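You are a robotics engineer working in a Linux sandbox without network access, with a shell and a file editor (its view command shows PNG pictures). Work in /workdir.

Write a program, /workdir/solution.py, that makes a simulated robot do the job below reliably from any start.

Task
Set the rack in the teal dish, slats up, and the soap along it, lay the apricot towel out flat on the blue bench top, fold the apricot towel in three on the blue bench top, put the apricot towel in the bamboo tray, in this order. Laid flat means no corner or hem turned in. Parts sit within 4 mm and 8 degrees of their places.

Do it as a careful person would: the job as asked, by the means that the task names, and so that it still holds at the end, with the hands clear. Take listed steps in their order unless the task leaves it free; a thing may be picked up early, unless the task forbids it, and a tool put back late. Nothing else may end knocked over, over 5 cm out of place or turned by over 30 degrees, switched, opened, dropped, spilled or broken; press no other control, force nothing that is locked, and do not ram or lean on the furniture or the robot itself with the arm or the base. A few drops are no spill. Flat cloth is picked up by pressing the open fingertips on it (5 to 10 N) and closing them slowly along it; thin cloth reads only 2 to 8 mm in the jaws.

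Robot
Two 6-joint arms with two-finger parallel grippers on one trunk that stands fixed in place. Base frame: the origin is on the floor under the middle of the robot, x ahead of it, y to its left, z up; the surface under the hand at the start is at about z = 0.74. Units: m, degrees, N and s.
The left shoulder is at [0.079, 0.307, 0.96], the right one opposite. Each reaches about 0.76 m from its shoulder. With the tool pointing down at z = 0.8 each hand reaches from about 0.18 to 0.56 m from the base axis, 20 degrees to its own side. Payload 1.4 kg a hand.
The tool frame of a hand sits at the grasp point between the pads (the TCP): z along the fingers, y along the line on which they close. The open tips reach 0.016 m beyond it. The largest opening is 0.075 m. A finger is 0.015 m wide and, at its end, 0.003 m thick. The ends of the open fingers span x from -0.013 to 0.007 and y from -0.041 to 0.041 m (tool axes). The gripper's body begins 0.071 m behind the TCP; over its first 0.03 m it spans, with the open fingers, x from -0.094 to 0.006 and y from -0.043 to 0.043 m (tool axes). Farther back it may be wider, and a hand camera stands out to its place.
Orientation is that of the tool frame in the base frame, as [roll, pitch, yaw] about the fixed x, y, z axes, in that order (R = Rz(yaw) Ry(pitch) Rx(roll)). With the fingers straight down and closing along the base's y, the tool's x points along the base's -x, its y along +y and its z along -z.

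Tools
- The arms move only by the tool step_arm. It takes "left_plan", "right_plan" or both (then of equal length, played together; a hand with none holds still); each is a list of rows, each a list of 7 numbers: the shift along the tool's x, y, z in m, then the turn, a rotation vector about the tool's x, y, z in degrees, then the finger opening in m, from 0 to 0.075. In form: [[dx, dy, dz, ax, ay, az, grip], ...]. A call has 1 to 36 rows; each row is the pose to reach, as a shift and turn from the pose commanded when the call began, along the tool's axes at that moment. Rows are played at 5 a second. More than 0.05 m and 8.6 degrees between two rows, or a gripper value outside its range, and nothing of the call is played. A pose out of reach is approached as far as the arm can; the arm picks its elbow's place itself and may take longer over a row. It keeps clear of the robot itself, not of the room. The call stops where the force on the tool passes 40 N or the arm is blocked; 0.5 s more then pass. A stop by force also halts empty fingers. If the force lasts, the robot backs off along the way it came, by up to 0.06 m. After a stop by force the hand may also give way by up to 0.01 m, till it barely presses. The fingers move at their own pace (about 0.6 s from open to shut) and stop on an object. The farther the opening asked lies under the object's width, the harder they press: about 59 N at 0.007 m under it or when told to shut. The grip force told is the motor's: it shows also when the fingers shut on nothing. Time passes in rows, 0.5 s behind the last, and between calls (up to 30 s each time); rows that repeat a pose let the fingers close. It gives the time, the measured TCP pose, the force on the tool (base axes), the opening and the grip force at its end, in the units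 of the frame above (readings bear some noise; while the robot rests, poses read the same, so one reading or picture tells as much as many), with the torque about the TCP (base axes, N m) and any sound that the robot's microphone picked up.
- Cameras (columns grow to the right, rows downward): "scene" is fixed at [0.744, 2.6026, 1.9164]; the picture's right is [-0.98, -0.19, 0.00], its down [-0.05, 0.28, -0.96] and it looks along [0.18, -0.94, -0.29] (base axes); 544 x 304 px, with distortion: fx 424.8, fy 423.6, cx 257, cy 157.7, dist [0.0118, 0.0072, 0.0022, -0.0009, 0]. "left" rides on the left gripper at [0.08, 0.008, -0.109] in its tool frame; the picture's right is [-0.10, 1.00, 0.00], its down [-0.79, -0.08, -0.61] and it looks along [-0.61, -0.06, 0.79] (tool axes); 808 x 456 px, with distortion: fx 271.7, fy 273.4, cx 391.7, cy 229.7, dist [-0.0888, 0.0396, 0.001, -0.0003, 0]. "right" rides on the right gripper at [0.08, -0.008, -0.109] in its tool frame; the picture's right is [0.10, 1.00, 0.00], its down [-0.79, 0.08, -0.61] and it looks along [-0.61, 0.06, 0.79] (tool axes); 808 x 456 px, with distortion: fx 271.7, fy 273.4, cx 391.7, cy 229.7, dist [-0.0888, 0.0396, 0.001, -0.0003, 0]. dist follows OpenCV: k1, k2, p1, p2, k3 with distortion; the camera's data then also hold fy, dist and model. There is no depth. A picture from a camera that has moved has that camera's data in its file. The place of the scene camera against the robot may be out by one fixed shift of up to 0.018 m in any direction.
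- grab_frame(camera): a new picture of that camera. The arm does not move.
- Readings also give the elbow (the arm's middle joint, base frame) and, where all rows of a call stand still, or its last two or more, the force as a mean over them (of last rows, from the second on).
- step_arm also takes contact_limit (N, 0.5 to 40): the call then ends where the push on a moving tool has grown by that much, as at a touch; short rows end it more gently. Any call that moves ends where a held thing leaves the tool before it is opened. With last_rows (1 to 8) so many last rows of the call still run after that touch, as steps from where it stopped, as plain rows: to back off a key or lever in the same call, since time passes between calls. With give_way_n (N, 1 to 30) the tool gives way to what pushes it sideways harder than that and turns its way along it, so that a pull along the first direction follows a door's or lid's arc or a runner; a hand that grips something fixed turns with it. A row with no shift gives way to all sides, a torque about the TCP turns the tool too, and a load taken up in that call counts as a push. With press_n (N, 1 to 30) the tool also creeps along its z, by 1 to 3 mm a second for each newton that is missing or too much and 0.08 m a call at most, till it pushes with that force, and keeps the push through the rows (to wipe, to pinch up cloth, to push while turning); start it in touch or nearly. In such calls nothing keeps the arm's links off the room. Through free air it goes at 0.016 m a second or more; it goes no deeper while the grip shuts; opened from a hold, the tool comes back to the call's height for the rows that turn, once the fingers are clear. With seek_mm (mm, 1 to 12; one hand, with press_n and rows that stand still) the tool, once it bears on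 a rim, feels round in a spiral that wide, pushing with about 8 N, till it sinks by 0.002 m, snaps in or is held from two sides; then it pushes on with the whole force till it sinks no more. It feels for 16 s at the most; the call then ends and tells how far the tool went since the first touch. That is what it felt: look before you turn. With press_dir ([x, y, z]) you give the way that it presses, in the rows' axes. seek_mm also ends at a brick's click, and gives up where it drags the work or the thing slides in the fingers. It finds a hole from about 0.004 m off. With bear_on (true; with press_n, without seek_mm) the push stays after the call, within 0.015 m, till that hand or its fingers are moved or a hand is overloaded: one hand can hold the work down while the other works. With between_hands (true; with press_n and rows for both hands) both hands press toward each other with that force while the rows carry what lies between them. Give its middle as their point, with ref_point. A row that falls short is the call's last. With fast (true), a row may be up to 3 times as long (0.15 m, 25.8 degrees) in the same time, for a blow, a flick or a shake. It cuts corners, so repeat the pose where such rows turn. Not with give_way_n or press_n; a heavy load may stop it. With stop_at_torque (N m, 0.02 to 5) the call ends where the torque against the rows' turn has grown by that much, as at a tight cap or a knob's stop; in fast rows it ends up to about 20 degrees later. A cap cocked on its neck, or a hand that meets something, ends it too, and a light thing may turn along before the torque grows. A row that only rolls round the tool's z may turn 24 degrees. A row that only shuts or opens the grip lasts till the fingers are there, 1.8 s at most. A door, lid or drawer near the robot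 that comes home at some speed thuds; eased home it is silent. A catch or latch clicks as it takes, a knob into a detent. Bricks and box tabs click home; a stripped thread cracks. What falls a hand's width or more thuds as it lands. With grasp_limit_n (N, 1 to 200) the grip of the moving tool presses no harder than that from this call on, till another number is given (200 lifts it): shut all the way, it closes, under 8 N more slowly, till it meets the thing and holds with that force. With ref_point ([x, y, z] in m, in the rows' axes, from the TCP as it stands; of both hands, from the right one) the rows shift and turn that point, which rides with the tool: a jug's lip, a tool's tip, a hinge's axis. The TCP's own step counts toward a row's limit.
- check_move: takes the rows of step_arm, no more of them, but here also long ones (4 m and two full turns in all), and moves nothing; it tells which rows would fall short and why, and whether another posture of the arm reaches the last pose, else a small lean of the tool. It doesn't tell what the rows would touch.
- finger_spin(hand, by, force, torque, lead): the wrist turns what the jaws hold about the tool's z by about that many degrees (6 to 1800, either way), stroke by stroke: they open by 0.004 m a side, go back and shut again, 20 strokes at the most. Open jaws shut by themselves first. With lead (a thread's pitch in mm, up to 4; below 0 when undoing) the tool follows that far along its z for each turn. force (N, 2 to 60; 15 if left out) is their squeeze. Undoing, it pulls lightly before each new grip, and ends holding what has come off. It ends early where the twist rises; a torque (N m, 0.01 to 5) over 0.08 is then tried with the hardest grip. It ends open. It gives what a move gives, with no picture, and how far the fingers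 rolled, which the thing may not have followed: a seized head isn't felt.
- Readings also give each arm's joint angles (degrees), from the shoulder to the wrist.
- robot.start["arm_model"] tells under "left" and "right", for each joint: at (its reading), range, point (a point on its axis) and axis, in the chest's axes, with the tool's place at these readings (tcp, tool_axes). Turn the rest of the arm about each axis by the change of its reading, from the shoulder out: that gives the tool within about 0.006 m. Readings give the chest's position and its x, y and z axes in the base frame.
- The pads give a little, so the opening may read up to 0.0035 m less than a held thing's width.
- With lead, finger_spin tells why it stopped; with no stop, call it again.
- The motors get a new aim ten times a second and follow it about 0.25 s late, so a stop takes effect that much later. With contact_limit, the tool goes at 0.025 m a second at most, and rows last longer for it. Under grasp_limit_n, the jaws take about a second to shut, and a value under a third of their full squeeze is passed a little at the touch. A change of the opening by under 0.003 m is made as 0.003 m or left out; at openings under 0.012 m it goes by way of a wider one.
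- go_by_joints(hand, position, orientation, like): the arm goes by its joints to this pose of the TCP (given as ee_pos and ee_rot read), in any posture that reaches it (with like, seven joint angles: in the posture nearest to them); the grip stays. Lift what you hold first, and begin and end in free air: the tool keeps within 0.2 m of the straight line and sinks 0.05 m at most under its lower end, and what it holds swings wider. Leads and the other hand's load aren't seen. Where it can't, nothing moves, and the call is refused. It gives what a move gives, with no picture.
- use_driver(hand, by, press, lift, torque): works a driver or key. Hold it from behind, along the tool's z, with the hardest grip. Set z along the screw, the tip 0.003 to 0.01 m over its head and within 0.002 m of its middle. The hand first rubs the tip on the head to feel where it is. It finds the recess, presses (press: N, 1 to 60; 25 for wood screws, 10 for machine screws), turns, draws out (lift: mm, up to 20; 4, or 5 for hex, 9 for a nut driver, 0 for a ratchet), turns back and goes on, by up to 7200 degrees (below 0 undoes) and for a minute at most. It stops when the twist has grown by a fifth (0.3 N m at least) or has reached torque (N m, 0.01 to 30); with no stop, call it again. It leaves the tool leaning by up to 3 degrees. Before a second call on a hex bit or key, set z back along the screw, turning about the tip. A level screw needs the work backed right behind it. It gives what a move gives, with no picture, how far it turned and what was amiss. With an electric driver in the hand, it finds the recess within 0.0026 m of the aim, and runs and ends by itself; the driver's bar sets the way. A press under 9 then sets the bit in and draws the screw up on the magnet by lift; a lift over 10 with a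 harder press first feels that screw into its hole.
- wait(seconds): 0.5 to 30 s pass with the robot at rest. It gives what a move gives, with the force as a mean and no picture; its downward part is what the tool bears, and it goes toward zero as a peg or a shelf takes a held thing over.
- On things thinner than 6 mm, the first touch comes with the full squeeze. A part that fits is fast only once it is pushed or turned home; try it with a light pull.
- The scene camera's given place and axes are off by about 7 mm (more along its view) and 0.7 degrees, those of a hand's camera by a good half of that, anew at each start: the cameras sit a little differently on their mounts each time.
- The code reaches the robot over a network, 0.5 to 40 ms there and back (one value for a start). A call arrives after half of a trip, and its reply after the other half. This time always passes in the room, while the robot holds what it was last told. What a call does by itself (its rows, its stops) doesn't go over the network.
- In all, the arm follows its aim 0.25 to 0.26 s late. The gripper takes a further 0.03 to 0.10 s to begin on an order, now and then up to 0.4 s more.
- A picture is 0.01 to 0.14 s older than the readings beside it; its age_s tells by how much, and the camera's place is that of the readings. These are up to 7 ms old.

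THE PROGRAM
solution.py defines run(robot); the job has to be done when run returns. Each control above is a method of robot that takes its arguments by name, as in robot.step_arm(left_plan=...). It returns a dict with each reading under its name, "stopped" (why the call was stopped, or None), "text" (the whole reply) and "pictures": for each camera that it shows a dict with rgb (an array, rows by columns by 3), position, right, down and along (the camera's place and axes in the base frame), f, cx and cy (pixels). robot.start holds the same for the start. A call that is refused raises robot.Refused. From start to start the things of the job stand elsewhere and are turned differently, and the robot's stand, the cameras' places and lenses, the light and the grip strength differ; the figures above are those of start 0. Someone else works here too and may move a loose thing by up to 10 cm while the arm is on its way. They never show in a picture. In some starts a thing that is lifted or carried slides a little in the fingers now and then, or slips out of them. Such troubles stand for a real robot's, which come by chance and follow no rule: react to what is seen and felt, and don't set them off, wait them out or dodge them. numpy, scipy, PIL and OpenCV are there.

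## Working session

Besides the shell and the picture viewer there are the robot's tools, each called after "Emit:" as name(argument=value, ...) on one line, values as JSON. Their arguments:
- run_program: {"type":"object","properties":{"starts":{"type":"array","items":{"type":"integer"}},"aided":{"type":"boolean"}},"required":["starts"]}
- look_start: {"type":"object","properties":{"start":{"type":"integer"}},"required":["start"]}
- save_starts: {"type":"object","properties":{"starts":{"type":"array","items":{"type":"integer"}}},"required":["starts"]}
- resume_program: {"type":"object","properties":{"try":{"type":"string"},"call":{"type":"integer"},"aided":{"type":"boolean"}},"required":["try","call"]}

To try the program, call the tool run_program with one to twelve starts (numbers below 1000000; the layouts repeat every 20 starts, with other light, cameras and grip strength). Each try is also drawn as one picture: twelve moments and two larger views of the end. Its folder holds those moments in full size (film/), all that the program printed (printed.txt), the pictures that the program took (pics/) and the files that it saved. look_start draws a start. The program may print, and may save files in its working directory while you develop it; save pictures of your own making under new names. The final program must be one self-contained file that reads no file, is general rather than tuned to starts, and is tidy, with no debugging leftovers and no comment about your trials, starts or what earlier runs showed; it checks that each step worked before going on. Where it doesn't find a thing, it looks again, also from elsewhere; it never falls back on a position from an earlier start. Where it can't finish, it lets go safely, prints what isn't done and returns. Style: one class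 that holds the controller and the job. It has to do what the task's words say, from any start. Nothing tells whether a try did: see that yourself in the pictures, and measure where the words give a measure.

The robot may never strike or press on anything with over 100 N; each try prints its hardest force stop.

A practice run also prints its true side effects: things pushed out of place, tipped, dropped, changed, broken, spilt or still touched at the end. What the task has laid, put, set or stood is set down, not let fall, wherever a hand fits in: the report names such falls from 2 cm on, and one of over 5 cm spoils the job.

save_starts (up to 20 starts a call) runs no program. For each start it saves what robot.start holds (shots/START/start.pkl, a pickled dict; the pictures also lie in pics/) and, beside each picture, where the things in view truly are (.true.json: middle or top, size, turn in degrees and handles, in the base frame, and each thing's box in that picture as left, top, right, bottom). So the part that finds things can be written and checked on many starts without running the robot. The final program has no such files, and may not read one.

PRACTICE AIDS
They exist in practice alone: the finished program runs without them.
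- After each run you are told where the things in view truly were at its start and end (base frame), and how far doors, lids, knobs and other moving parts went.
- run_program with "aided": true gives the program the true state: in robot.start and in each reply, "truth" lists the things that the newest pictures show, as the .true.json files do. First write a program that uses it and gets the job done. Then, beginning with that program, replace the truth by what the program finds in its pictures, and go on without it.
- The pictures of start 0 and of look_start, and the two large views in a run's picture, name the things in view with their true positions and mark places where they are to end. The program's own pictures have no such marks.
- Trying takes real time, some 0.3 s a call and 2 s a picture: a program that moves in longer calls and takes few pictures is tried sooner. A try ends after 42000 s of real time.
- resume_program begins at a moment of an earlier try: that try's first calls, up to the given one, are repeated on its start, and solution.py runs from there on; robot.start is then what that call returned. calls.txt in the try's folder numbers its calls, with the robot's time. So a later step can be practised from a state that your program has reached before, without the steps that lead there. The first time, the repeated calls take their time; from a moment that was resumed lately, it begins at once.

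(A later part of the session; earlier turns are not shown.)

```bash
cd /workdir/dev; cat part4_cloth.py part6_spread.py
```

```text
    # ------------------------------------------------------------------ handling cloth

    def obstacle_height(self, point, margin):
        """Height of what stands on the bench within a margin of a point."""
        return max(tall * (self.distance(name, point) < margin) for name, tall in STANDING.items())

    def can_be(self, hand, place, axes):
        """Whether the arm reaches a TCP pose with its camera clear of the bench and what stands on it."""
        camera = place + axes @ CAMERA_BODY
        return self.slack(hand, place, axes) > 3 and camera[2] - TOP - self.obstacle_height(camera, 0.035) > 0.033

    def pinch_pose(self, hand, tip, along=None):
        """The easiest TCP pose with both fingertips level at a point, closing along a heading if it can."""
        radial, options = heading(tip - SHOULDER[hand]), []
        for yaw in radial + np.arange(-90, 91, 7.5):
            for tilt in np.arange(0, 43, 3):
                axes = facing(yaw, tilt)
                place = tip - axes @ TIP
                if min(self.slack(hand, place + [0, 0, up], axes) for up in (0.0, 0.04)) > 3:
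                    if self.can_be(hand, place, axes):
                        miss = abs(wrap(yaw + 90 - along, 180)) if along is not None else 0.0
                        options.append((tilt + miss + 0.2 * abs(yaw - radial), place, axes))
                    break
        return min(options, key=lambda option: option[0])[1:] if options else None

    def air_pose(self, hand, tip, least=0.0, roll=0.0, lean=0.0):
        """TCP pose with the fingertips at a point, tilted outward by least or by as much as the reach needs."""
        best, tilt = None, least
        while tilt < 104:
            axes = rot(2, heading(tip - SHOULDER[hand])) @ rot(1, -tilt) @ rot(0, lean) @ rot(2, roll) @ DOWN
            room = self.slack(hand, tip - axes @ TIP, axes, joints=5)
            if best is None or room > best[0]:
                best = room, tip - axes @ TIP, axes
            if room > 7:
                break
            tilt += np.clip((7 - room) / 4, 0.4, 6.0)
        return best[1:]

    @staticmethod
    def attitude(hand, place, axes):
        """The tilt, roll and lean of a TCP pose, as air_pose takes them."""
        local = rot(2, -heading(place + axes @ TIP - SHOULDER[hand])) @ axes @ DOWN
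        pitch, lean, roll = Rotation.from_matrix(local).as_euler("YXZ", degrees=True)
        return np.array([-pitch, roll, lean])

    def sweep(self, paths, attitudes, speed=0.15):
        """Lead one or both hands' fingertips along equally many points each, starting and ending gently."""
        lines = {hand: np.array([self.tip(hand), *path]) for hand, path in paths.items()}
        legs = np.max([np.linalg.norm(np.diff(line, axis=0), axis=1) for line in lines.values()], 0)
        marks = np.r_[0, np.cumsum(legs + 1e-6)]
        changes = {hand: (self.attitude(hand, *self.pose(hand)), np.array(attitudes[hand], float)) for hand in paths}
        count = int(max(marks[-1] / speed * 5, *(np.abs(b - a).max() / 7 for a, b in changes.values()))) + 5
        pace = np.minimum(1.0, np.minimum(np.arange(count) + 0.5, np.arange(count)[::-1] + 0.5) / 5)
        along = np.cumsum(pace) / pace.sum() * marks[-1]
        rows = {}
        for hand, line in lines.items():
            tips = np.stack([np.interp(along, marks, line[:, k]) for k in range(3)], 1)
            start, end = changes[hand]
            rows[hand] = [(*self.air_pose(hand, tip, *(start + (end - start) * part)), self.grip[hand])
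                          for tip, part in zip(tips, np.minimum(1.0, along / min(marks[-1], 0.4)))]
        return self.play_rows(rows)

    def press(self, hand, openings, force, give):
        """Press the fingertips down while they go through these openings; give: how far a leaning hand slides for it."""
        axes = self.pose(hand)[1]
        back = axes.T @ (axes[:, 2] * [-give, -give, 0.0])
        plan = [[float(v) for v in (*(back * (i + 1) / len(openings)), 0, 0, 0, opening)] for i, opening in enumerate(openings)]
        self.step(**{hand + "_plan": plan}, press_n=force, press_dir=[float(v) for v in -axes[2]], grasp_limit_n=200)
        self.grip[hand], self.lead[hand] = float(openings[-1]), np.zeros(6)

    def pinch(self, hand, place, axes, opening=0.05, force=7, pile=0.006):
        """Pinch up cloth that lies up to pile high under a TCP pose, from just above; tells whether it is in the jaws."""
        self.move(hand, place + [0, 0, pile + 0.004], axes, opening, pace=0.015)
        for attempt in range(3):
            before = self.tip(hand)[2]
            self.press(hand, [opening] * 8, force, 0.0 if attempt else 0.01)
            if self.tip(hand)[2] < max(TOP + min(pile, 0.016) + 0.004, before - 0.003 if attempt else 0.0):
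                break
        if self.tip(hand)[2] > TOP + pile + 0.006:
            return False
        self.press(hand, [*np.arange(opening - 0.006, 0.0115, -0.006), 0.0], force, 0.02)
        self.move(hand, self.pose(hand)[0] + [0, 0, 0.035], pace=0.015)
        return self.has_cloth(hand)

    def has_cloth(self, hand):
        return 0.0012 < self.width(hand) < 0.026 and self.grip[hand] == 0.0

    def let_go(self, hands, opening=OPEN):
        """Open hands and draw them up, back and sideways out of the cloth."""
        self.set_grip(hands, opening, 3)
        paths, attitudes = {}, {}
        for hand in hands:
            self.hold[hand] = None
            place, axes = self.pose(hand)
            clear = self.tip(hand) + axes[:, 0] * [0, 0.06, 0] - 0.025 * axes[:, 2] + [0, 0, 0.025]
            paths[hand], attitudes[hand] = [clear, clear + [-0.03, 0.015 * SIDE[hand], 0.05]], self.attitude(hand, place, axes)
        self.sweep(paths, attitudes, 0.13)

    def take_from_basket(self):
        """Pinch the towel up out of its basket, off its middle so that one corner will hang lowest."""
        hand = "right"
        if "basket" not in self.found:
            self.find("basket", hand)
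        self.park([OTHER[hand]])
        for attempt in range(8):
            place, axes = self.thing("basket")
            ways = sorted((axes @ [i, j, 0] for i in (-1, 1) for j in (-1, 1)),
                          key=lambda way: way[0] - 2 * way[1])
            way = ways[attempt // 2]
            pose = self.pinch_pose(hand, place + 0.035 * way, heading(way) + 90)
            if pose is None:
                continue
            self.rise([hand], 0.1)
            self.follow({hand: [(pose[0] + [0, 0, up], pose[1], 0.052) for up in (0.11, 0.07)]}, hold=1)
            self.look(hand)
            if np.linalg.norm(self.thing("basket")[0] - place) > 0.012:
                continue
            if self.pinch(hand, *pose, 0.052, pile=0.024):
                self.hold[hand] = "anywhere"
                self.on_bench.discard("basket")
                self.sweep({hand: [at(self.tip(hand), 0.08), at(place, 0.2), at(place, 0.47), at(HANG[hand], HANG_HEIGHT)]},
                           {hand: (0, SIDEWAYS[hand], 0)}, 0.16)
                return
            self.set_grip([hand], OPEN)

    def lowest_end(self, view, hung, near):
        """How the lowest end of a towel that hangs from a point shows, taken to lie as far off as the point near.

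        Gives the ray to its tip, and the width and middle of its lowest few centimetres.
        """
        mask = cv2.morphologyEx(view.mask["towel"].astype(np.uint8), cv2.MORPH_OPEN, np.ones((2, 2), np.uint8))
        contours = [c[:, 0] for c in cv2.findContours(mask, cv2.RETR_EXTERNAL, cv2.CHAIN_APPROX_NONE)[0]
                    if cv2.contourArea(c) > 150]
        if not contours:
            return None
        ways = (self.rays(view, np.vstack(contours)) * view.scale + view.shift) @ view.axes.T
        ahead = unit((near - view.place) * [1, 1, 0])
        points = view.place + ways * ((near - view.place) @ ahead / np.maximum(ways @ ahead, 1e-3))[:, None]
        points = points[(np.linalg.norm((points - hung)[:, :2], axis=1) < 0.16) & (np.abs(hung[2] - points[:, 2] - 0.36) < 0.2)]
        if len(points) < 30:
            return None
        tip = points[points[:, 2] < points[:, 2].min() + 0.002].mean(0)
        sideways = np.cross([0, 0, 1], ahead)
        across = (points - tip)[points[:, 2] < tip[2] + 0.04] @ sideways
        across = across[np.abs(across) < 0.07]
        return SimpleNamespace(ray=(view.place, tip), width=np.ptp(across), yaw=heading(tip - view.place),
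                               aside=sideways * np.clip((across.min() + across.max()) / 2, -0.02, 0.02))

    @staticmethod
    def crossing(rays):
        """The point nearest to some rays, each through two points, and how far it is from each."""
        across = [np.eye(3) - np.outer(unit(b - a), unit(b - a)) for a, b in rays]
        point = np.linalg.solve(sum(across), sum(m @ a for m, (a, _) in zip(across, rays)))
        return point, np.array([np.linalg.norm(m @ (point - a)) for m, (a, _) in zip(across, rays)])

    def sight_corner(self, hand):
        """Look at the hanging towel's lowest corner from all sides that the hand reaches: (corner, sightings)."""
        holder = OTHER[hand]
        hung = self.tip(holder)
        radial, corner, sights = heading(hung - SHOULDER[hand]), at(hung, 0.17), []
        self.rise([hand], 0.15)
        for swing in (35, 13, -10, -32, -55):
            yaw = radial + swing * SIDE[hand]
            back, tilt = (0.14, 62) if sights else (0.17, 52)
            middle = at((corner + hung) / 2, np.clip(corner[2] - TOP, 0.09, 0.3) + 0.06)
            if self.move(hand, middle - back * rot(2, yaw)[:, 0], facing(yaw, tilt), OPEN, hold=1):
                break
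            sight = self.lowest_end(self.look(hand), hung, corner)
            while not sights and self.has_cloth(holder):
                drop = min(0.1 if sight is None else sight.ray[1][2] - TOP - 0.18, hung[2] - TOP - 0.42)
                if drop < 0.07:
                    break
                self.sweep({holder: [hung - [0, 0, drop]]}, {holder: self.attitude(holder, *self.pose(holder))}, 0.1)
                hung = self.tip(holder)
                sight = self.lowest_end(self.look(hand), hung, corner)
            if not self.has_cloth(holder):
                return None, []
            if sight:
                sights.append(sight)
                corner = self.crossing([s.ray for s in sights[-3:]])[0] if len(sights) > 1 else sight.ray[1]
                if np.linalg.norm((corner - hung)[:2]) > 0.15:
                    corner = sight.ray[1]
        if len(sights) < 3:
            return None, []
        while True:
            corner, misses = self.crossing([s.ray for s in sights])
            if misses.max() < 0.01 or len(sights) == 3:
                return corner, sorted(sights, key=lambda sight: sight.width)
            del sights[misses.argmax()]

    def take_lowest(self, hand):
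        """Take the lowest corner of the towel that hangs from the other hand, as nearly edge on as can be."""
        corner, sights = self.sight_corner(hand)
        for attempt, sight in enumerate(sights[:3]):
            yaw, hung = sight.yaw, self.tip(OTHER[hand])
            ahead = rot(2, yaw)[:, 0]
            axes = next((a for a in (facing(yaw, tilt) for tilt in (85, 78, 72, 66, 58))
                         if all(self.can_be(hand, corner + [0, 0, 0.015] - back * ahead, a) for back in (0.0, 0.045, 0.09))), None)
            if axes is None or corner[2] < TOP + 0.075:
                continue
            now = self.pose(hand)[0]
            ring = [corner + [0, 0, 0.06] - 0.14 * rot(2, a)[:, 0] for a in np.linspace(heading(corner - now), yaw, 4)[1:]]
            self.follow({hand: [(p, facing(heading(corner - p), 66), OPEN) for p in ring]
                        + [(corner + [0, 0, 0.015] - 0.09 * ahead, axes, OPEN)]}, hold=2)
            fresh = self.lowest_end(self.look(hand), hung, corner)
            if fresh is None or np.linalg.norm(fresh.ray[1] - corner) > 0.08 or fresh.ray[1][2] < TOP + 0.07:
                continue
            goal = fresh.ray[1] + fresh.aside + [0, 0, 0.015] + 0.004 * ahead
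            self.note("fresh", fresh.ray[1], round(yaw), round(fresh.width, 3))
            self.follow({hand: [(goal - 0.06 * ahead, axes, None), (goal, axes, None)]}, pace=0.02, hold=1)
            self.set_grip([hand], 0.0, 4, grasp_limit_n=200)
            if self.has_cloth(hand) and self.width(hand) < (0.008 if attempt else 0.0055):
                self.hold[hand] = "hanging"
                return True
            self.set_grip([hand], OPEN, 2)
            self.move(hand, goal - 0.1 * ahead, axes, pace=0.025)
        return False

    # ------------------------------------------------------------------ laying the towel out

    def site(self):
        """The middle of the towel's near edge when it lies flat: as near and as central as the things around allow."""
        grid = np.array([[x, y, 0.0] for x in np.linspace(0, TOWEL[1], 10) for y in np.linspace(-0.5, 0.5, 16) * TOWEL[0]])
        spots = np.array([at((x, y), 0.0) for x in np.arange(0.44, 0.64, 0.005) for y in np.arange(-0.06, 0.2, 0.01)])
        lack = sum(np.maximum(0.0, margin - self.distance(name, spots[:, None] + grid).min(1))
                   for name, margin in (("dish", 0.035), ("basket", 0.018), ("tray", 0.018)))
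        return spots[(12 * lack + spots[:, 0] + 0.5 * np.abs(spots[:, 1] - 0.03)).argmin()]

    @staticmethod
    def farthest(site, half, reach):
        """How far beyond the site both hands get, that far to its sides, with a reach from their shoulders."""
        return SHOULDER["left"][0] + np.sqrt(reach ** 2 - (SHOULDER["left"][1] - half + abs(site[1])) ** 2) - site[0]

    def turn_line(self, ends, attitudes):
        """Lead both hands to new points, turning the towel between them as a line that grows no longer than at its ends."""
        (a0, b0), (a1, b1) = [self.tip(hand) for hand in HANDS], [ends[hand] for hand in HANDS]
        d0, d1 = a0 - b0, a1 - b1
        paths = {hand: [] for hand in HANDS}
        for t in np.arange(1, 9) / 8:
            angle = np.arctan2(d0[2], d0[1]) * (1 - t) + np.arctan2(d1[2], d1[1]) * t
            length = np.hypot(*d0[1:]) * (1 - t) + np.hypot(*d1[1:]) * t
            span = np.array([d0[0] * (1 - t) + d1[0] * t, length * np.cos(angle), length * np.sin(angle)]) * (1 - 0.2 * t * (1 - t))
            for hand in HANDS:
                paths[hand].append((a0 + b0) / 2 * (1 - t) + (a1 + b1) / 2 * t + SIDE[hand] * span / 2)
        return self.sweep(paths, attitudes)

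    def apart(self):
        return np.linalg.norm(self.tip("left") - self.tip("right"))

    def lead_edge(self, middles, attitudes, speed):
        """Lead the middle of the level edge between the hands along points, no tauter than it is; tells whether both hold on."""
        half = self.apart() / 2
        if self.both_hold():
            self.sweep({hand: [middle + [0, half * SIDE[hand], 0] for middle in middles] for hand in HANDS}, attitudes, speed)
        return self.both_hold()

    def hand_over(self, hand):
        """With both hands on the hanging towel, bring them level and let go with the other one."""
        site, half = self.site(), 0.45 * self.apart()
        self.turn_line({h: at(site + [0.1, half * SIDE[h], 0], 0.3) for h in HANDS}, {h: (40, SIDEWAYS[h], 0) for h in HANDS})
        if self.has_cloth(hand):
            self.let_go([OTHER[hand]])

    def make_room(self, hand):
        """Take a free hand out of the middle of the bench."""
        if self.tip(hand)[1] * SIDE[hand] < 0.17:
            self.rise([hand], 0.13)
            self.move(hand, *self.air_pose(hand, at((0.42, 0.24 * SIDE[hand]), 0.22), 40), OPEN)

    def hang(self, hand, lean=0.0):
        """Let the towel hang from a hand alone, clear of the bench; tells whether it does."""
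        tip, top = self.tip(hand), at(HANG[hand], HANG_HEIGHT - 0.0005 * abs(lean))
        ahead, height = max(self.site()[0] + 0.08, top[0]), tip[2] - TOP
        path = [top]
        if height < 0.4:
            self.make_room(OTHER[hand])
            path = [at(tip, max(0.1, height)), at((ahead, 0.7 * tip[1]), max(0.33, height)), at((ahead, 0.3 * tip[1]), 0.55), top]
        if lean or np.linalg.norm(tip - top) > 0.04:
            self.sweep({hand: path}, {hand: (60, SIDEWAYS[hand], lean)}, 0.16)
        return self.has_cloth(hand) and np.linalg.norm(self.tip(hand) - top) < 0.05

    def set_down(self, hand):
        """Lay what a hand has of the towel loosely on the bench, and let go."""
        self.make_room(OTHER[hand])
        site = self.site() + [0.0, 0.05 * SIDE[hand], 0.0]
        height = max(0.1, self.tip(hand)[2] - TOP)
        steps = ((0.08, height), (0.08, min(height, 0.3)), (0.14, 0.06))
        self.sweep({hand: [at(self.tip(hand), height), *(at(site + [ahead, 0, 0], up) for ahead, up in steps)]}, {hand: (0, 0, 0)})
        self.let_go([hand])

    def lay_flap(self):
        """With the towel held by two opposite corners, lay it down so that its free corners trail toward the robot."""
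        site, half = self.site(), min(self.apart(), 0.48) / 2
        far = min(0.22, self.farthest(site, half, 0.72))
        attitudes = {hand: (55, SIDEWAYS[hand], 0) for hand in HANDS}
        self.turn_line({hand: at(site + [0, half * SIDE[hand], 0], 0.33) for hand in HANDS}, attitudes)
        self.note("spread")
        return self.lead_edge([at(site + [ahead, 0, 0], up) for ahead, up in ((0.005, 0.245), (0.055, 0.18), (far, 0.065))], attitudes, 0.12)

    def corner_pose(self, hand, corner, inset=0.034):
        """The TCP pose for pinching a corner that lies on the bench."""
        place, inward, _ = corner
        return self.pinch_pose(hand, place + inset * rot(2, inward)[:, 0], inward + 90 + 12 * SIDE[hand])

    def hover(self, hand, place, axes):
        """Go over a TCP pose at the bench, with the fingers out of the camera's way, and look: the chart."""
        above = place + [0, 0, 0.055] - 0.025 * unit(axes[:, 0] * [-1, -1, 0])
        self.rise([hand], 0.08)
        self.follow({hand: [(above + [0, 0, 0.04], axes, OPEN), (above, axes, OPEN)]}, hold=1)
        return self.chart([self.look(hand)])

    def corners_near(self, hand, point):
        """The corners that lie flat around a point and point toward the robot."""
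        corners = self.corners_in(self.chart(self.views_of({hand: point})))
        self.note("corners", corners)
        return [corner for corner in corners if abs(corner[1]) < 100]

    def take_corner(self, hand, corners, near, within):
        """Pinch up the plainest of the corners that lie within some distance of a point; tells whether the hand has it."""
        corners = [c for c in corners if np.linalg.norm(c[0] - near) < within and self.corner_pose(hand, c)]
        corner = min(corners, key=lambda c: np.linalg.norm(c[0] - near) - 2 * c[2], default=None)
        for attempt in range(4 if corner else 0):
            again = [c for c in self.corners_in(self.hover(hand, *self.corner_pose(hand, corner)), 0.3)
                     if np.linalg.norm(c[0] - corner[0]) < 0.03 and self.corner_pose(hand, c)]
            self.note("again", again)
            if not again:
                return False
            corner = again[0]
            pose = self.corner_pose(hand, corner, 0.034 + 0.004 * attempt)
            if pose and self.pinch(hand, *pose) and self.width(hand) < 0.007:
                self.hold[hand] = "flat"
                self.grip_turn[hand] = wrap(heading(pose[1][:, 1]) - 90 - corner[1])
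                return True
            self.let_go([hand])
        return False

    def take_near_corner(self, hand, towel):
        """Pinch up the towel's near corner on a hand's side, if it lies flat."""
        near, inward = towel.corners[-1, SIDE[hand]], heading(towel.ahead) - 45 * SIDE[hand]
        if self.lies_flat(towel) and self.take_corner(hand, [(near, inward, 0.1)], near, 0.04):
            return True
        return self.take_corner(hand, self.corners_near(hand, near), near, 0.07)

    def draw_nearer(self, hand, point):
        """Rake cloth that lies too far out for a pinch toward the robot, with shut fingertips."""
        back = unit((SHOULDER[hand] - point) * [1, 1, 0])
        self.rise([hand], 0.12)
        self.follow({hand: [(*self.air_pose(hand, at(point, height), 0, SIDEWAYS[hand]), 0.0) for height in (0.12, 0.04)]})
        axes = self.pose(hand)[1]
        rows = [[float(v) for v in (*(axes.T @ back * length), 0, 0, 0, 0)] for length in np.r_[[0.0] * 12, np.arange(1, 9) * 0.011]]
        self.step(**{hand + "_plan": rows}, press_n=5, press_dir=[float(v) for v in -axes[2]])
        self.move(hand, self.pose(hand)[0] + [0, 0, 0.1], opening=OPEN)

    def take_anywhere(self, towel):
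        """Pinch the towel up wherever a hand gets at it."""
        depth = cv2.distanceTransform(towel.chart.cloth, cv2.DIST_L2, 3) * CELL
        cells = np.argwhere(depth[::5, ::5] > min(0.022, 0.7 * depth.max())) * 5
        points = np.c_[towel.chart.origin + cells * CELL, np.full(len(cells), TOP)]
        outline = towel.chart.outlines[0].astype(np.float32)
        points = [p for p in points if cv2.pointPolygonTest(outline, (p[0], p[1]), False) > 0 and self.distance("dish", p) > 0.045
                  and min(abs(self.distance(name, p)) for name in ("tray", "basket")) > 0.035]
        options = sorted(((np.linalg.norm((p - SHOULDER[hand])[:2]), hand, p) for p in points for hand in HANDS), key=lambda o: o[0])
        if not options:
            raise RuntimeError("the towel lies where no hand gets at it")
        poses = [(hand, self.pinch_pose(hand, point)) for _, hand, point in options[:72:6]]
        poses = [(hand, pose) for hand, pose in poses if pose]
        if not poses:
            self.draw_nearer(*options[0][1:])
        for hand, pose in poses[::3]:
            self.make_room(OTHER[hand])
            self.hover(hand, pose[0] + [0, 0, 0.03], pose[1])
            if self.pinch(hand, *pose, 0.055, pile=0.035):
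                self.hold[hand] = "anywhere"
                return
            self.let_go([hand])

    def take_hold(self, towel):
        """Pinch up both near corners of a towel that lies nearly flat, else one corner, else any part of it."""
        if towel.area > 0.8 * TOWEL[0] * TOWEL[1] and abs(towel.span - TOWEL[0]) < 0.04:
            for hand in HANDS:
                self.take_near_corner(hand, towel)
        corners = [c for c in self.corners_in(towel.chart) if abs(c[1]) < 100]
        for corner in sorted(corners, key=lambda c: c[0][0] - 3 * c[2])[:2]:
            hand = "left" if corner[0][1] > 0 else "right"
            if not any(self.hold.values()):
                self.make_room(OTHER[hand])
                self.take_corner(hand, [corner], corner[0], 0.01)
        if not any(self.hold.values()):
            self.take_anywhere(towel)

    def edge_attitude(self, hand, site):
        """How a hand is turned while it has a corner of a long edge."""
        if self.hold[hand] == "hanging":
            return 50, SIDEWAYS[hand], 0
        radial = heading(site + [0, 0.2 * SIDE[hand], 0] - SHOULDER[hand])
        return 0, np.clip(self.grip_turn[hand] - 45 * SIDE[hand] - radial, -35, 35), 0

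    def lay_down(self):
        """Let the towel hang by both corners of a long edge, lay it down and let go.

        By corners that were pinched up flat, it is drawn toward the robot and comes to lie flat;
        its free edge grazes the bench first, so that it trails and doesn't curl under.
        Else it is drawn away, so that its free corners lie flat within reach.
        """
        site, half = self.site(), TOWEL[0] / 2 - 0.03
        attitudes = {hand: self.edge_attitude(hand, site) for hand in HANDS}
        self.turn_line({hand: at(site + [0.13, half * SIDE[hand], 0], 0.34) for hand in HANDS}, attitudes)
        self.note("curtain")
        if "hanging" in self.hold.values():
            steps = (0.0, 0.31), (0.0, 0.27), (0.03, 0.21), (0.12, 0.11), (min(0.23, self.farthest(site, half, 0.71)), 0.055)
        else:
            far = min(0.37, self.farthest(site, half, 0.77))
            steps = (far, 0.28), (far, 0.25), (0.65 * far, 0.18), (0.085, 0.06), (0.05, 0.035), (0.025, 0.028), (0.025, 0.012)
        middles = [at(site + [ahead, 0, 0], up) for ahead, up in steps]
        if self.lead_edge(middles[:1], attitudes, 0.13) and self.lead_edge(middles[1:], attitudes, 0.11):
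            self.note("laid")
            self.let_go(HANDS, 0.05)

    def both_hold(self):
        return all(self.has_cloth(hand) for hand in HANDS)

    def find_second_corner(self, holder, misses):
        """One step from a hold with one hand toward both corners of a long edge; tells whether it got on."""
        taker = OTHER[holder]
        if not (self.hang(holder, (0, 30, -30)[misses % 3] * SIDE[holder]) and self.take_lowest(taker)):
            return False
        self.note("taken", round(self.apart(), 3))
        if self.hold[holder] == "anywhere" or self.apart() < 0.37:
            self.hand_over(taker)
            return True
        if not self.lay_flap():
            return False
        self.let_go([taker])
        self.note("flap")
        site = self.site()
        places = {hand: site + [0.02, 0.13 * SIDE[hand], 0] for hand in HANDS}
        corners = self.corners_near(taker, places[taker])
        if not self.take_corner(taker, corners, places[taker], 0.1):
            if misses or self.hold[holder] == "hanging":
                self.let_go([holder])
            return False
        if self.hold[holder] == "hanging" and not any(np.linalg.norm(c[0] - places[holder]) < 0.1 for c in corners):
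            # The other flap is rolled up; it unrolls when the towel hangs from the new corner alone.
            self.let_go([holder])
            return True
        # The other flap may lie over the edge between the hands: it falls off when that edge is steep.
        low = at((site[0] + 0.1, self.tip(taker)[1]), 0.07)
        self.turn_line({taker: low, holder: low + [0.02, 0.14 * SIDE[holder], 0.35]},
                       {hand: self.edge_attitude(hand, site) for hand in HANDS})
        self.note("steep")
        return True

    def find_towel(self):
        """Measure the towel where it is laid out; look over the whole bench if it isn't there."""
        towel = self.inspect(self.site() + [TOWEL[1] / 2, 0, 0], TOWEL[1])
        if towel is None or towel.area < 0.012:
            towel = self.measure(self.chart(list(self.lookouts("right"))))
        if towel is None:
            raise RuntimeError("the towel is not to be seen")
        return towel

    def lies_flat(self, towel):
        """Whether the whole towel shows, with no corner or hem turned in, on the bare bench top."""
        clear = all(self.distance(name, np.array(list(towel.corners.values()))).min() > -0.003 for name in STANDING)
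        return (clear and towel.area > 0.94 * TOWEL[0] * TOWEL[1] and towel.diagonal > np.hypot(*TOWEL) - 0.028
                and towel.span > TOWEL[0] - 0.022 and towel.depth > TOWEL[1] - 0.014)

    def spread_out(self):
        """Lay the towel out flat, from wherever it is; gives its measures."""
        misses = 0
        for _ in range(self.ROUNDS):
            for hand in HANDS:
                if self.hold[hand] and not self.has_cloth(hand):
                    self.let_go([hand])
            holders = [hand for hand in HANDS if self.hold[hand]]
            self.note("round", self.hold)
            if len(holders) == 2:
                self.lay_down()
            elif holders and misses < 4:
                misses = 0 if self.find_second_corner(holders[0], misses) else misses + 1
            elif holders:
                self.set_down(holders[0])
            elif "basket" in self.on_bench:
                self.take_from_basket()
                self.on_bench.discard("basket")
            else:
                towel = self.find_towel()
                if self.lies_flat(towel):
                    return towel
                self.take_hold(towel)
                misses = 0
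        raise RuntimeError("the towel would not lie flat")
```

```bash
cd /workdir/dev; cat part7_fold.py part8_job.py part9_tail.py
```

```text
    # ------------------------------------------------------------------ folding

    def take_short_edge(self):
        """With the flat towel's near corners in hand, lift it by both corners of its right end; tells whether that worked.

        The far corner of that end is out of the left hand's reach, so the towel is laid down askew
        to let it trail toward the robot. The right hand keeps its corner and leans out of the way.
        """
        ahead, along, _ = rot(2, -35).T
        end = at((0.585, -0.06), 0.0)
        end[1] += max(0.0, 0.12 - (end - self.thing("dish")[0]) @ along) / along[1]
        attitudes = {"left": (0, -35, 0), "right": (0, 0, 22)}

        def ends(back, height):
            right = end - back * ahead + [0, 0, height]
            return {"right": right, "left": right + 0.378 * along + [0, 0, max(0.0, 0.09 - height)]}

        self.turn_line(ends(0.12, 0.33), attitudes)
        self.note("askew")
        if not self.both_hold():
            return False
        steps = (0.22, 0.28), (0.22, 0.25), (0.15, 0.19), (0.0, 0.06)
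        self.sweep({hand: [ends(*step)[hand] for step in steps] for hand in HANDS}, attitudes, 0.11)
        self.let_go(["left"], 0.05)
        self.note("trailed")
        corner = end - 0.21 * ahead - 0.02 * along
        if not (self.has_cloth("right") and self.take_corner("left", self.corners_near("left", corner), corner, 0.1)):
            return False
        self.note("short edge")
        self.turn_line({hand: end - (0.085 + 0.098 * SIDE[hand]) * ahead + 0.05 * along + [0.02, 0, 0.3] for hand in HANDS},
                       {"left": (0, 20, 0), "right": (0, 70, 10)})
        self.note("lifting")
        return self.both_hold()

    def fold(self):
        """Lower the towel by the corners of one end, to and fro, so that it lies in three layers; gives its measures."""
        site = self.site()
        far_side = at((site[0] + 0.165, np.clip(site[1], 0.03, 0.06)), 0.0)
        high, low = ({"left": (0, roll, 0), "right": (0, self.ROLL[2], 0)} for roll in self.ROLL[:2])
        self.turn_line({hand: far_side + [-0.02, (TOWEL[1] / 2 - 0.032) * SIDE[hand], 0.49] for hand in HANDS}, high)
        self.note("long curtain")
        for steps in self.FOLD:
            if not self.lead_edge([far_side + [-back, 0, up] for back, up in steps], high if steps[-1][1] > 0.2 else low, 0.09):
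                return None
            self.note("stroke")
        self.let_go(HANDS, 0.035)
        towel = self.inspect(far_side - [0.075, 0, 0], TOWEL[0] / 3, 0.012)
        return towel if self.is_folded(towel) else None

    @staticmethod
    def is_folded(towel):
        """Whether the towel's outline is a neat rectangle of its width by a third of its length."""
        if towel is None:
            return False
        short, long = sorted((towel.span, towel.depth))
        return abs(short - TOWEL[0] / 3) < 0.04 and abs(long - TOWEL[1]) < 0.035 and towel.area > 0.85 * short * long

    # ------------------------------------------------------------------ into the tray

    def end_pose(self, towel, end):
        """The left hand's TCP pose for taking an end of the folded towel, with one finger on it and one beside it."""
        inset, lean, opening, _ = self.END
        tip = at(end - inset * towel.across, opening / 2 * np.sin(np.radians(lean)))
        pose = self.pinch_pose("left", tip, heading(towel.across))
        if pose is None:
            return None
        axes = turn(-lean * towel.ahead) @ pose[1]
        return tip - axes @ TIP, axes

    def take_stack(self, towel):
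        """Pinch all three layers of the folded towel at its left end."""
        hand, end = "left", towel.middle + towel.across * towel.span / 2
        pose = self.end_pose(towel, end)
        self.make_room(OTHER[hand])
        end = pose and self.edge_near(self.hover(hand, pose[0] + [0, 0, 0.02], pose[1]), end, towel.across)
        pose = None if end is None else self.end_pose(towel, end)
        if pose is not None and self.pinch(hand, *pose, self.END[2], 9, pile=0.03) and self.width(hand) > self.END[3]:
            return True
        self.note("thin", self.width(hand))
        self.let_go([hand])
        return False

    def put_in_tray(self, towel):
        """Carry the folded towel by one end and lay it in the tray; tells whether it lies there."""
        hand = "left"
        self.views_of({hand: self.thing("tray")[0]}, 0.1, 0.25, 15)
        for _ in range(3):
            if self.take_stack(towel):
                break
            towel = self.inspect(towel.middle, TOWEL[0] / 3, 0.012)
            if not self.is_folded(towel):
                return False
        else:
            return False
        self.note("stack", self.width(hand))
        self.hold[hand] = "anywhere"
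        start = self.tip(hand)
        place, axes = self.thing("tray")
        along = axes[:, 0] * np.sign(axes[0, 0])
        yaw = wrap(heading(self.pose(hand)[1][:, 1]) - 90)

        def carry(points, yaw, speed):
            roll = np.clip(yaw - heading(points[-1] - SHOULDER[hand]), -104, 104)
            self.sweep({hand: points}, {hand: (0, roll, 0)}, speed)
            return self.has_cloth(hand)

        def over_tray(ahead, height):
            return at(place + (ahead - TOWEL[1] / 2) * along, height)

        lift = [at(start - aside * towel.across, height) for aside, height in ((0.0, 0.05), (0.05, 0.18), (0.11, 0.31))]
        lower = [over_tray(*step) for step in ((0.26, 0.26), (0.23, 0.21), (0.14, 0.14), (0.06, 0.07), (0.02, 0.04), (0.02, 0.024))]
        turned = yaw + heading(along) + 90 - heading(towel.ahead)
        for tag, points, angle, speed in (("lifted", lift, yaw, 0.1), ("over tray", [over_tray(0.26, 0.31)], turned, 0.1), ("down", lower, turned, 0.08)):
            if not carry(points, angle, speed):
                return False
            self.note(tag)
        self.set_grip([hand], 0.03, 3)
        self.hold[hand] = None
        self.follow({hand: [(self.pose(hand)[0] + shift, None, None) for shift in ([0, 0, 0.01] - 0.008 * along, [0, 0, 0.06] - 0.03 * along)]},
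                    pace=0.012)
        return self.in_tray()

    def in_tray(self):
        """Whether the towel lies folded inside the tray."""
        place = self.thing("tray")[0]
        views = [view for aside in (-0.06, 0.06) for view in self.views_of({"left": place + [0.03, aside, 0]}, 0.06, 0.27, 5)]
        towel = self.measure(self.chart(views, 0.018))
        self.note("inspect", towel)
        return self.is_folded(towel) and all(self.distance("tray", c) < 0.008 for c in towel.corners.values())

    # ------------------------------------------------------------------ the job

    def towel_job(self):
        """Lay the towel out, fold it and put it in the tray; from the start again if it comes apart."""
        if "tray" not in self.found:
            self.find("tray", "left")
        for _ in range(5):
            del self.done[2:]
            towel = self.spread_out()
            self.done.append("flat")
            towel = all(self.take_near_corner(hand, towel) for hand in HANDS) and self.take_short_edge() and self.fold()
            if towel:
                self.done.append("folded")
                if self.put_in_tray(towel):
                    self.done.append("in the tray")
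                    return
        raise RuntimeError("the towel kept coming apart")

def run(robot):
    BenchJob(robot).run()
```

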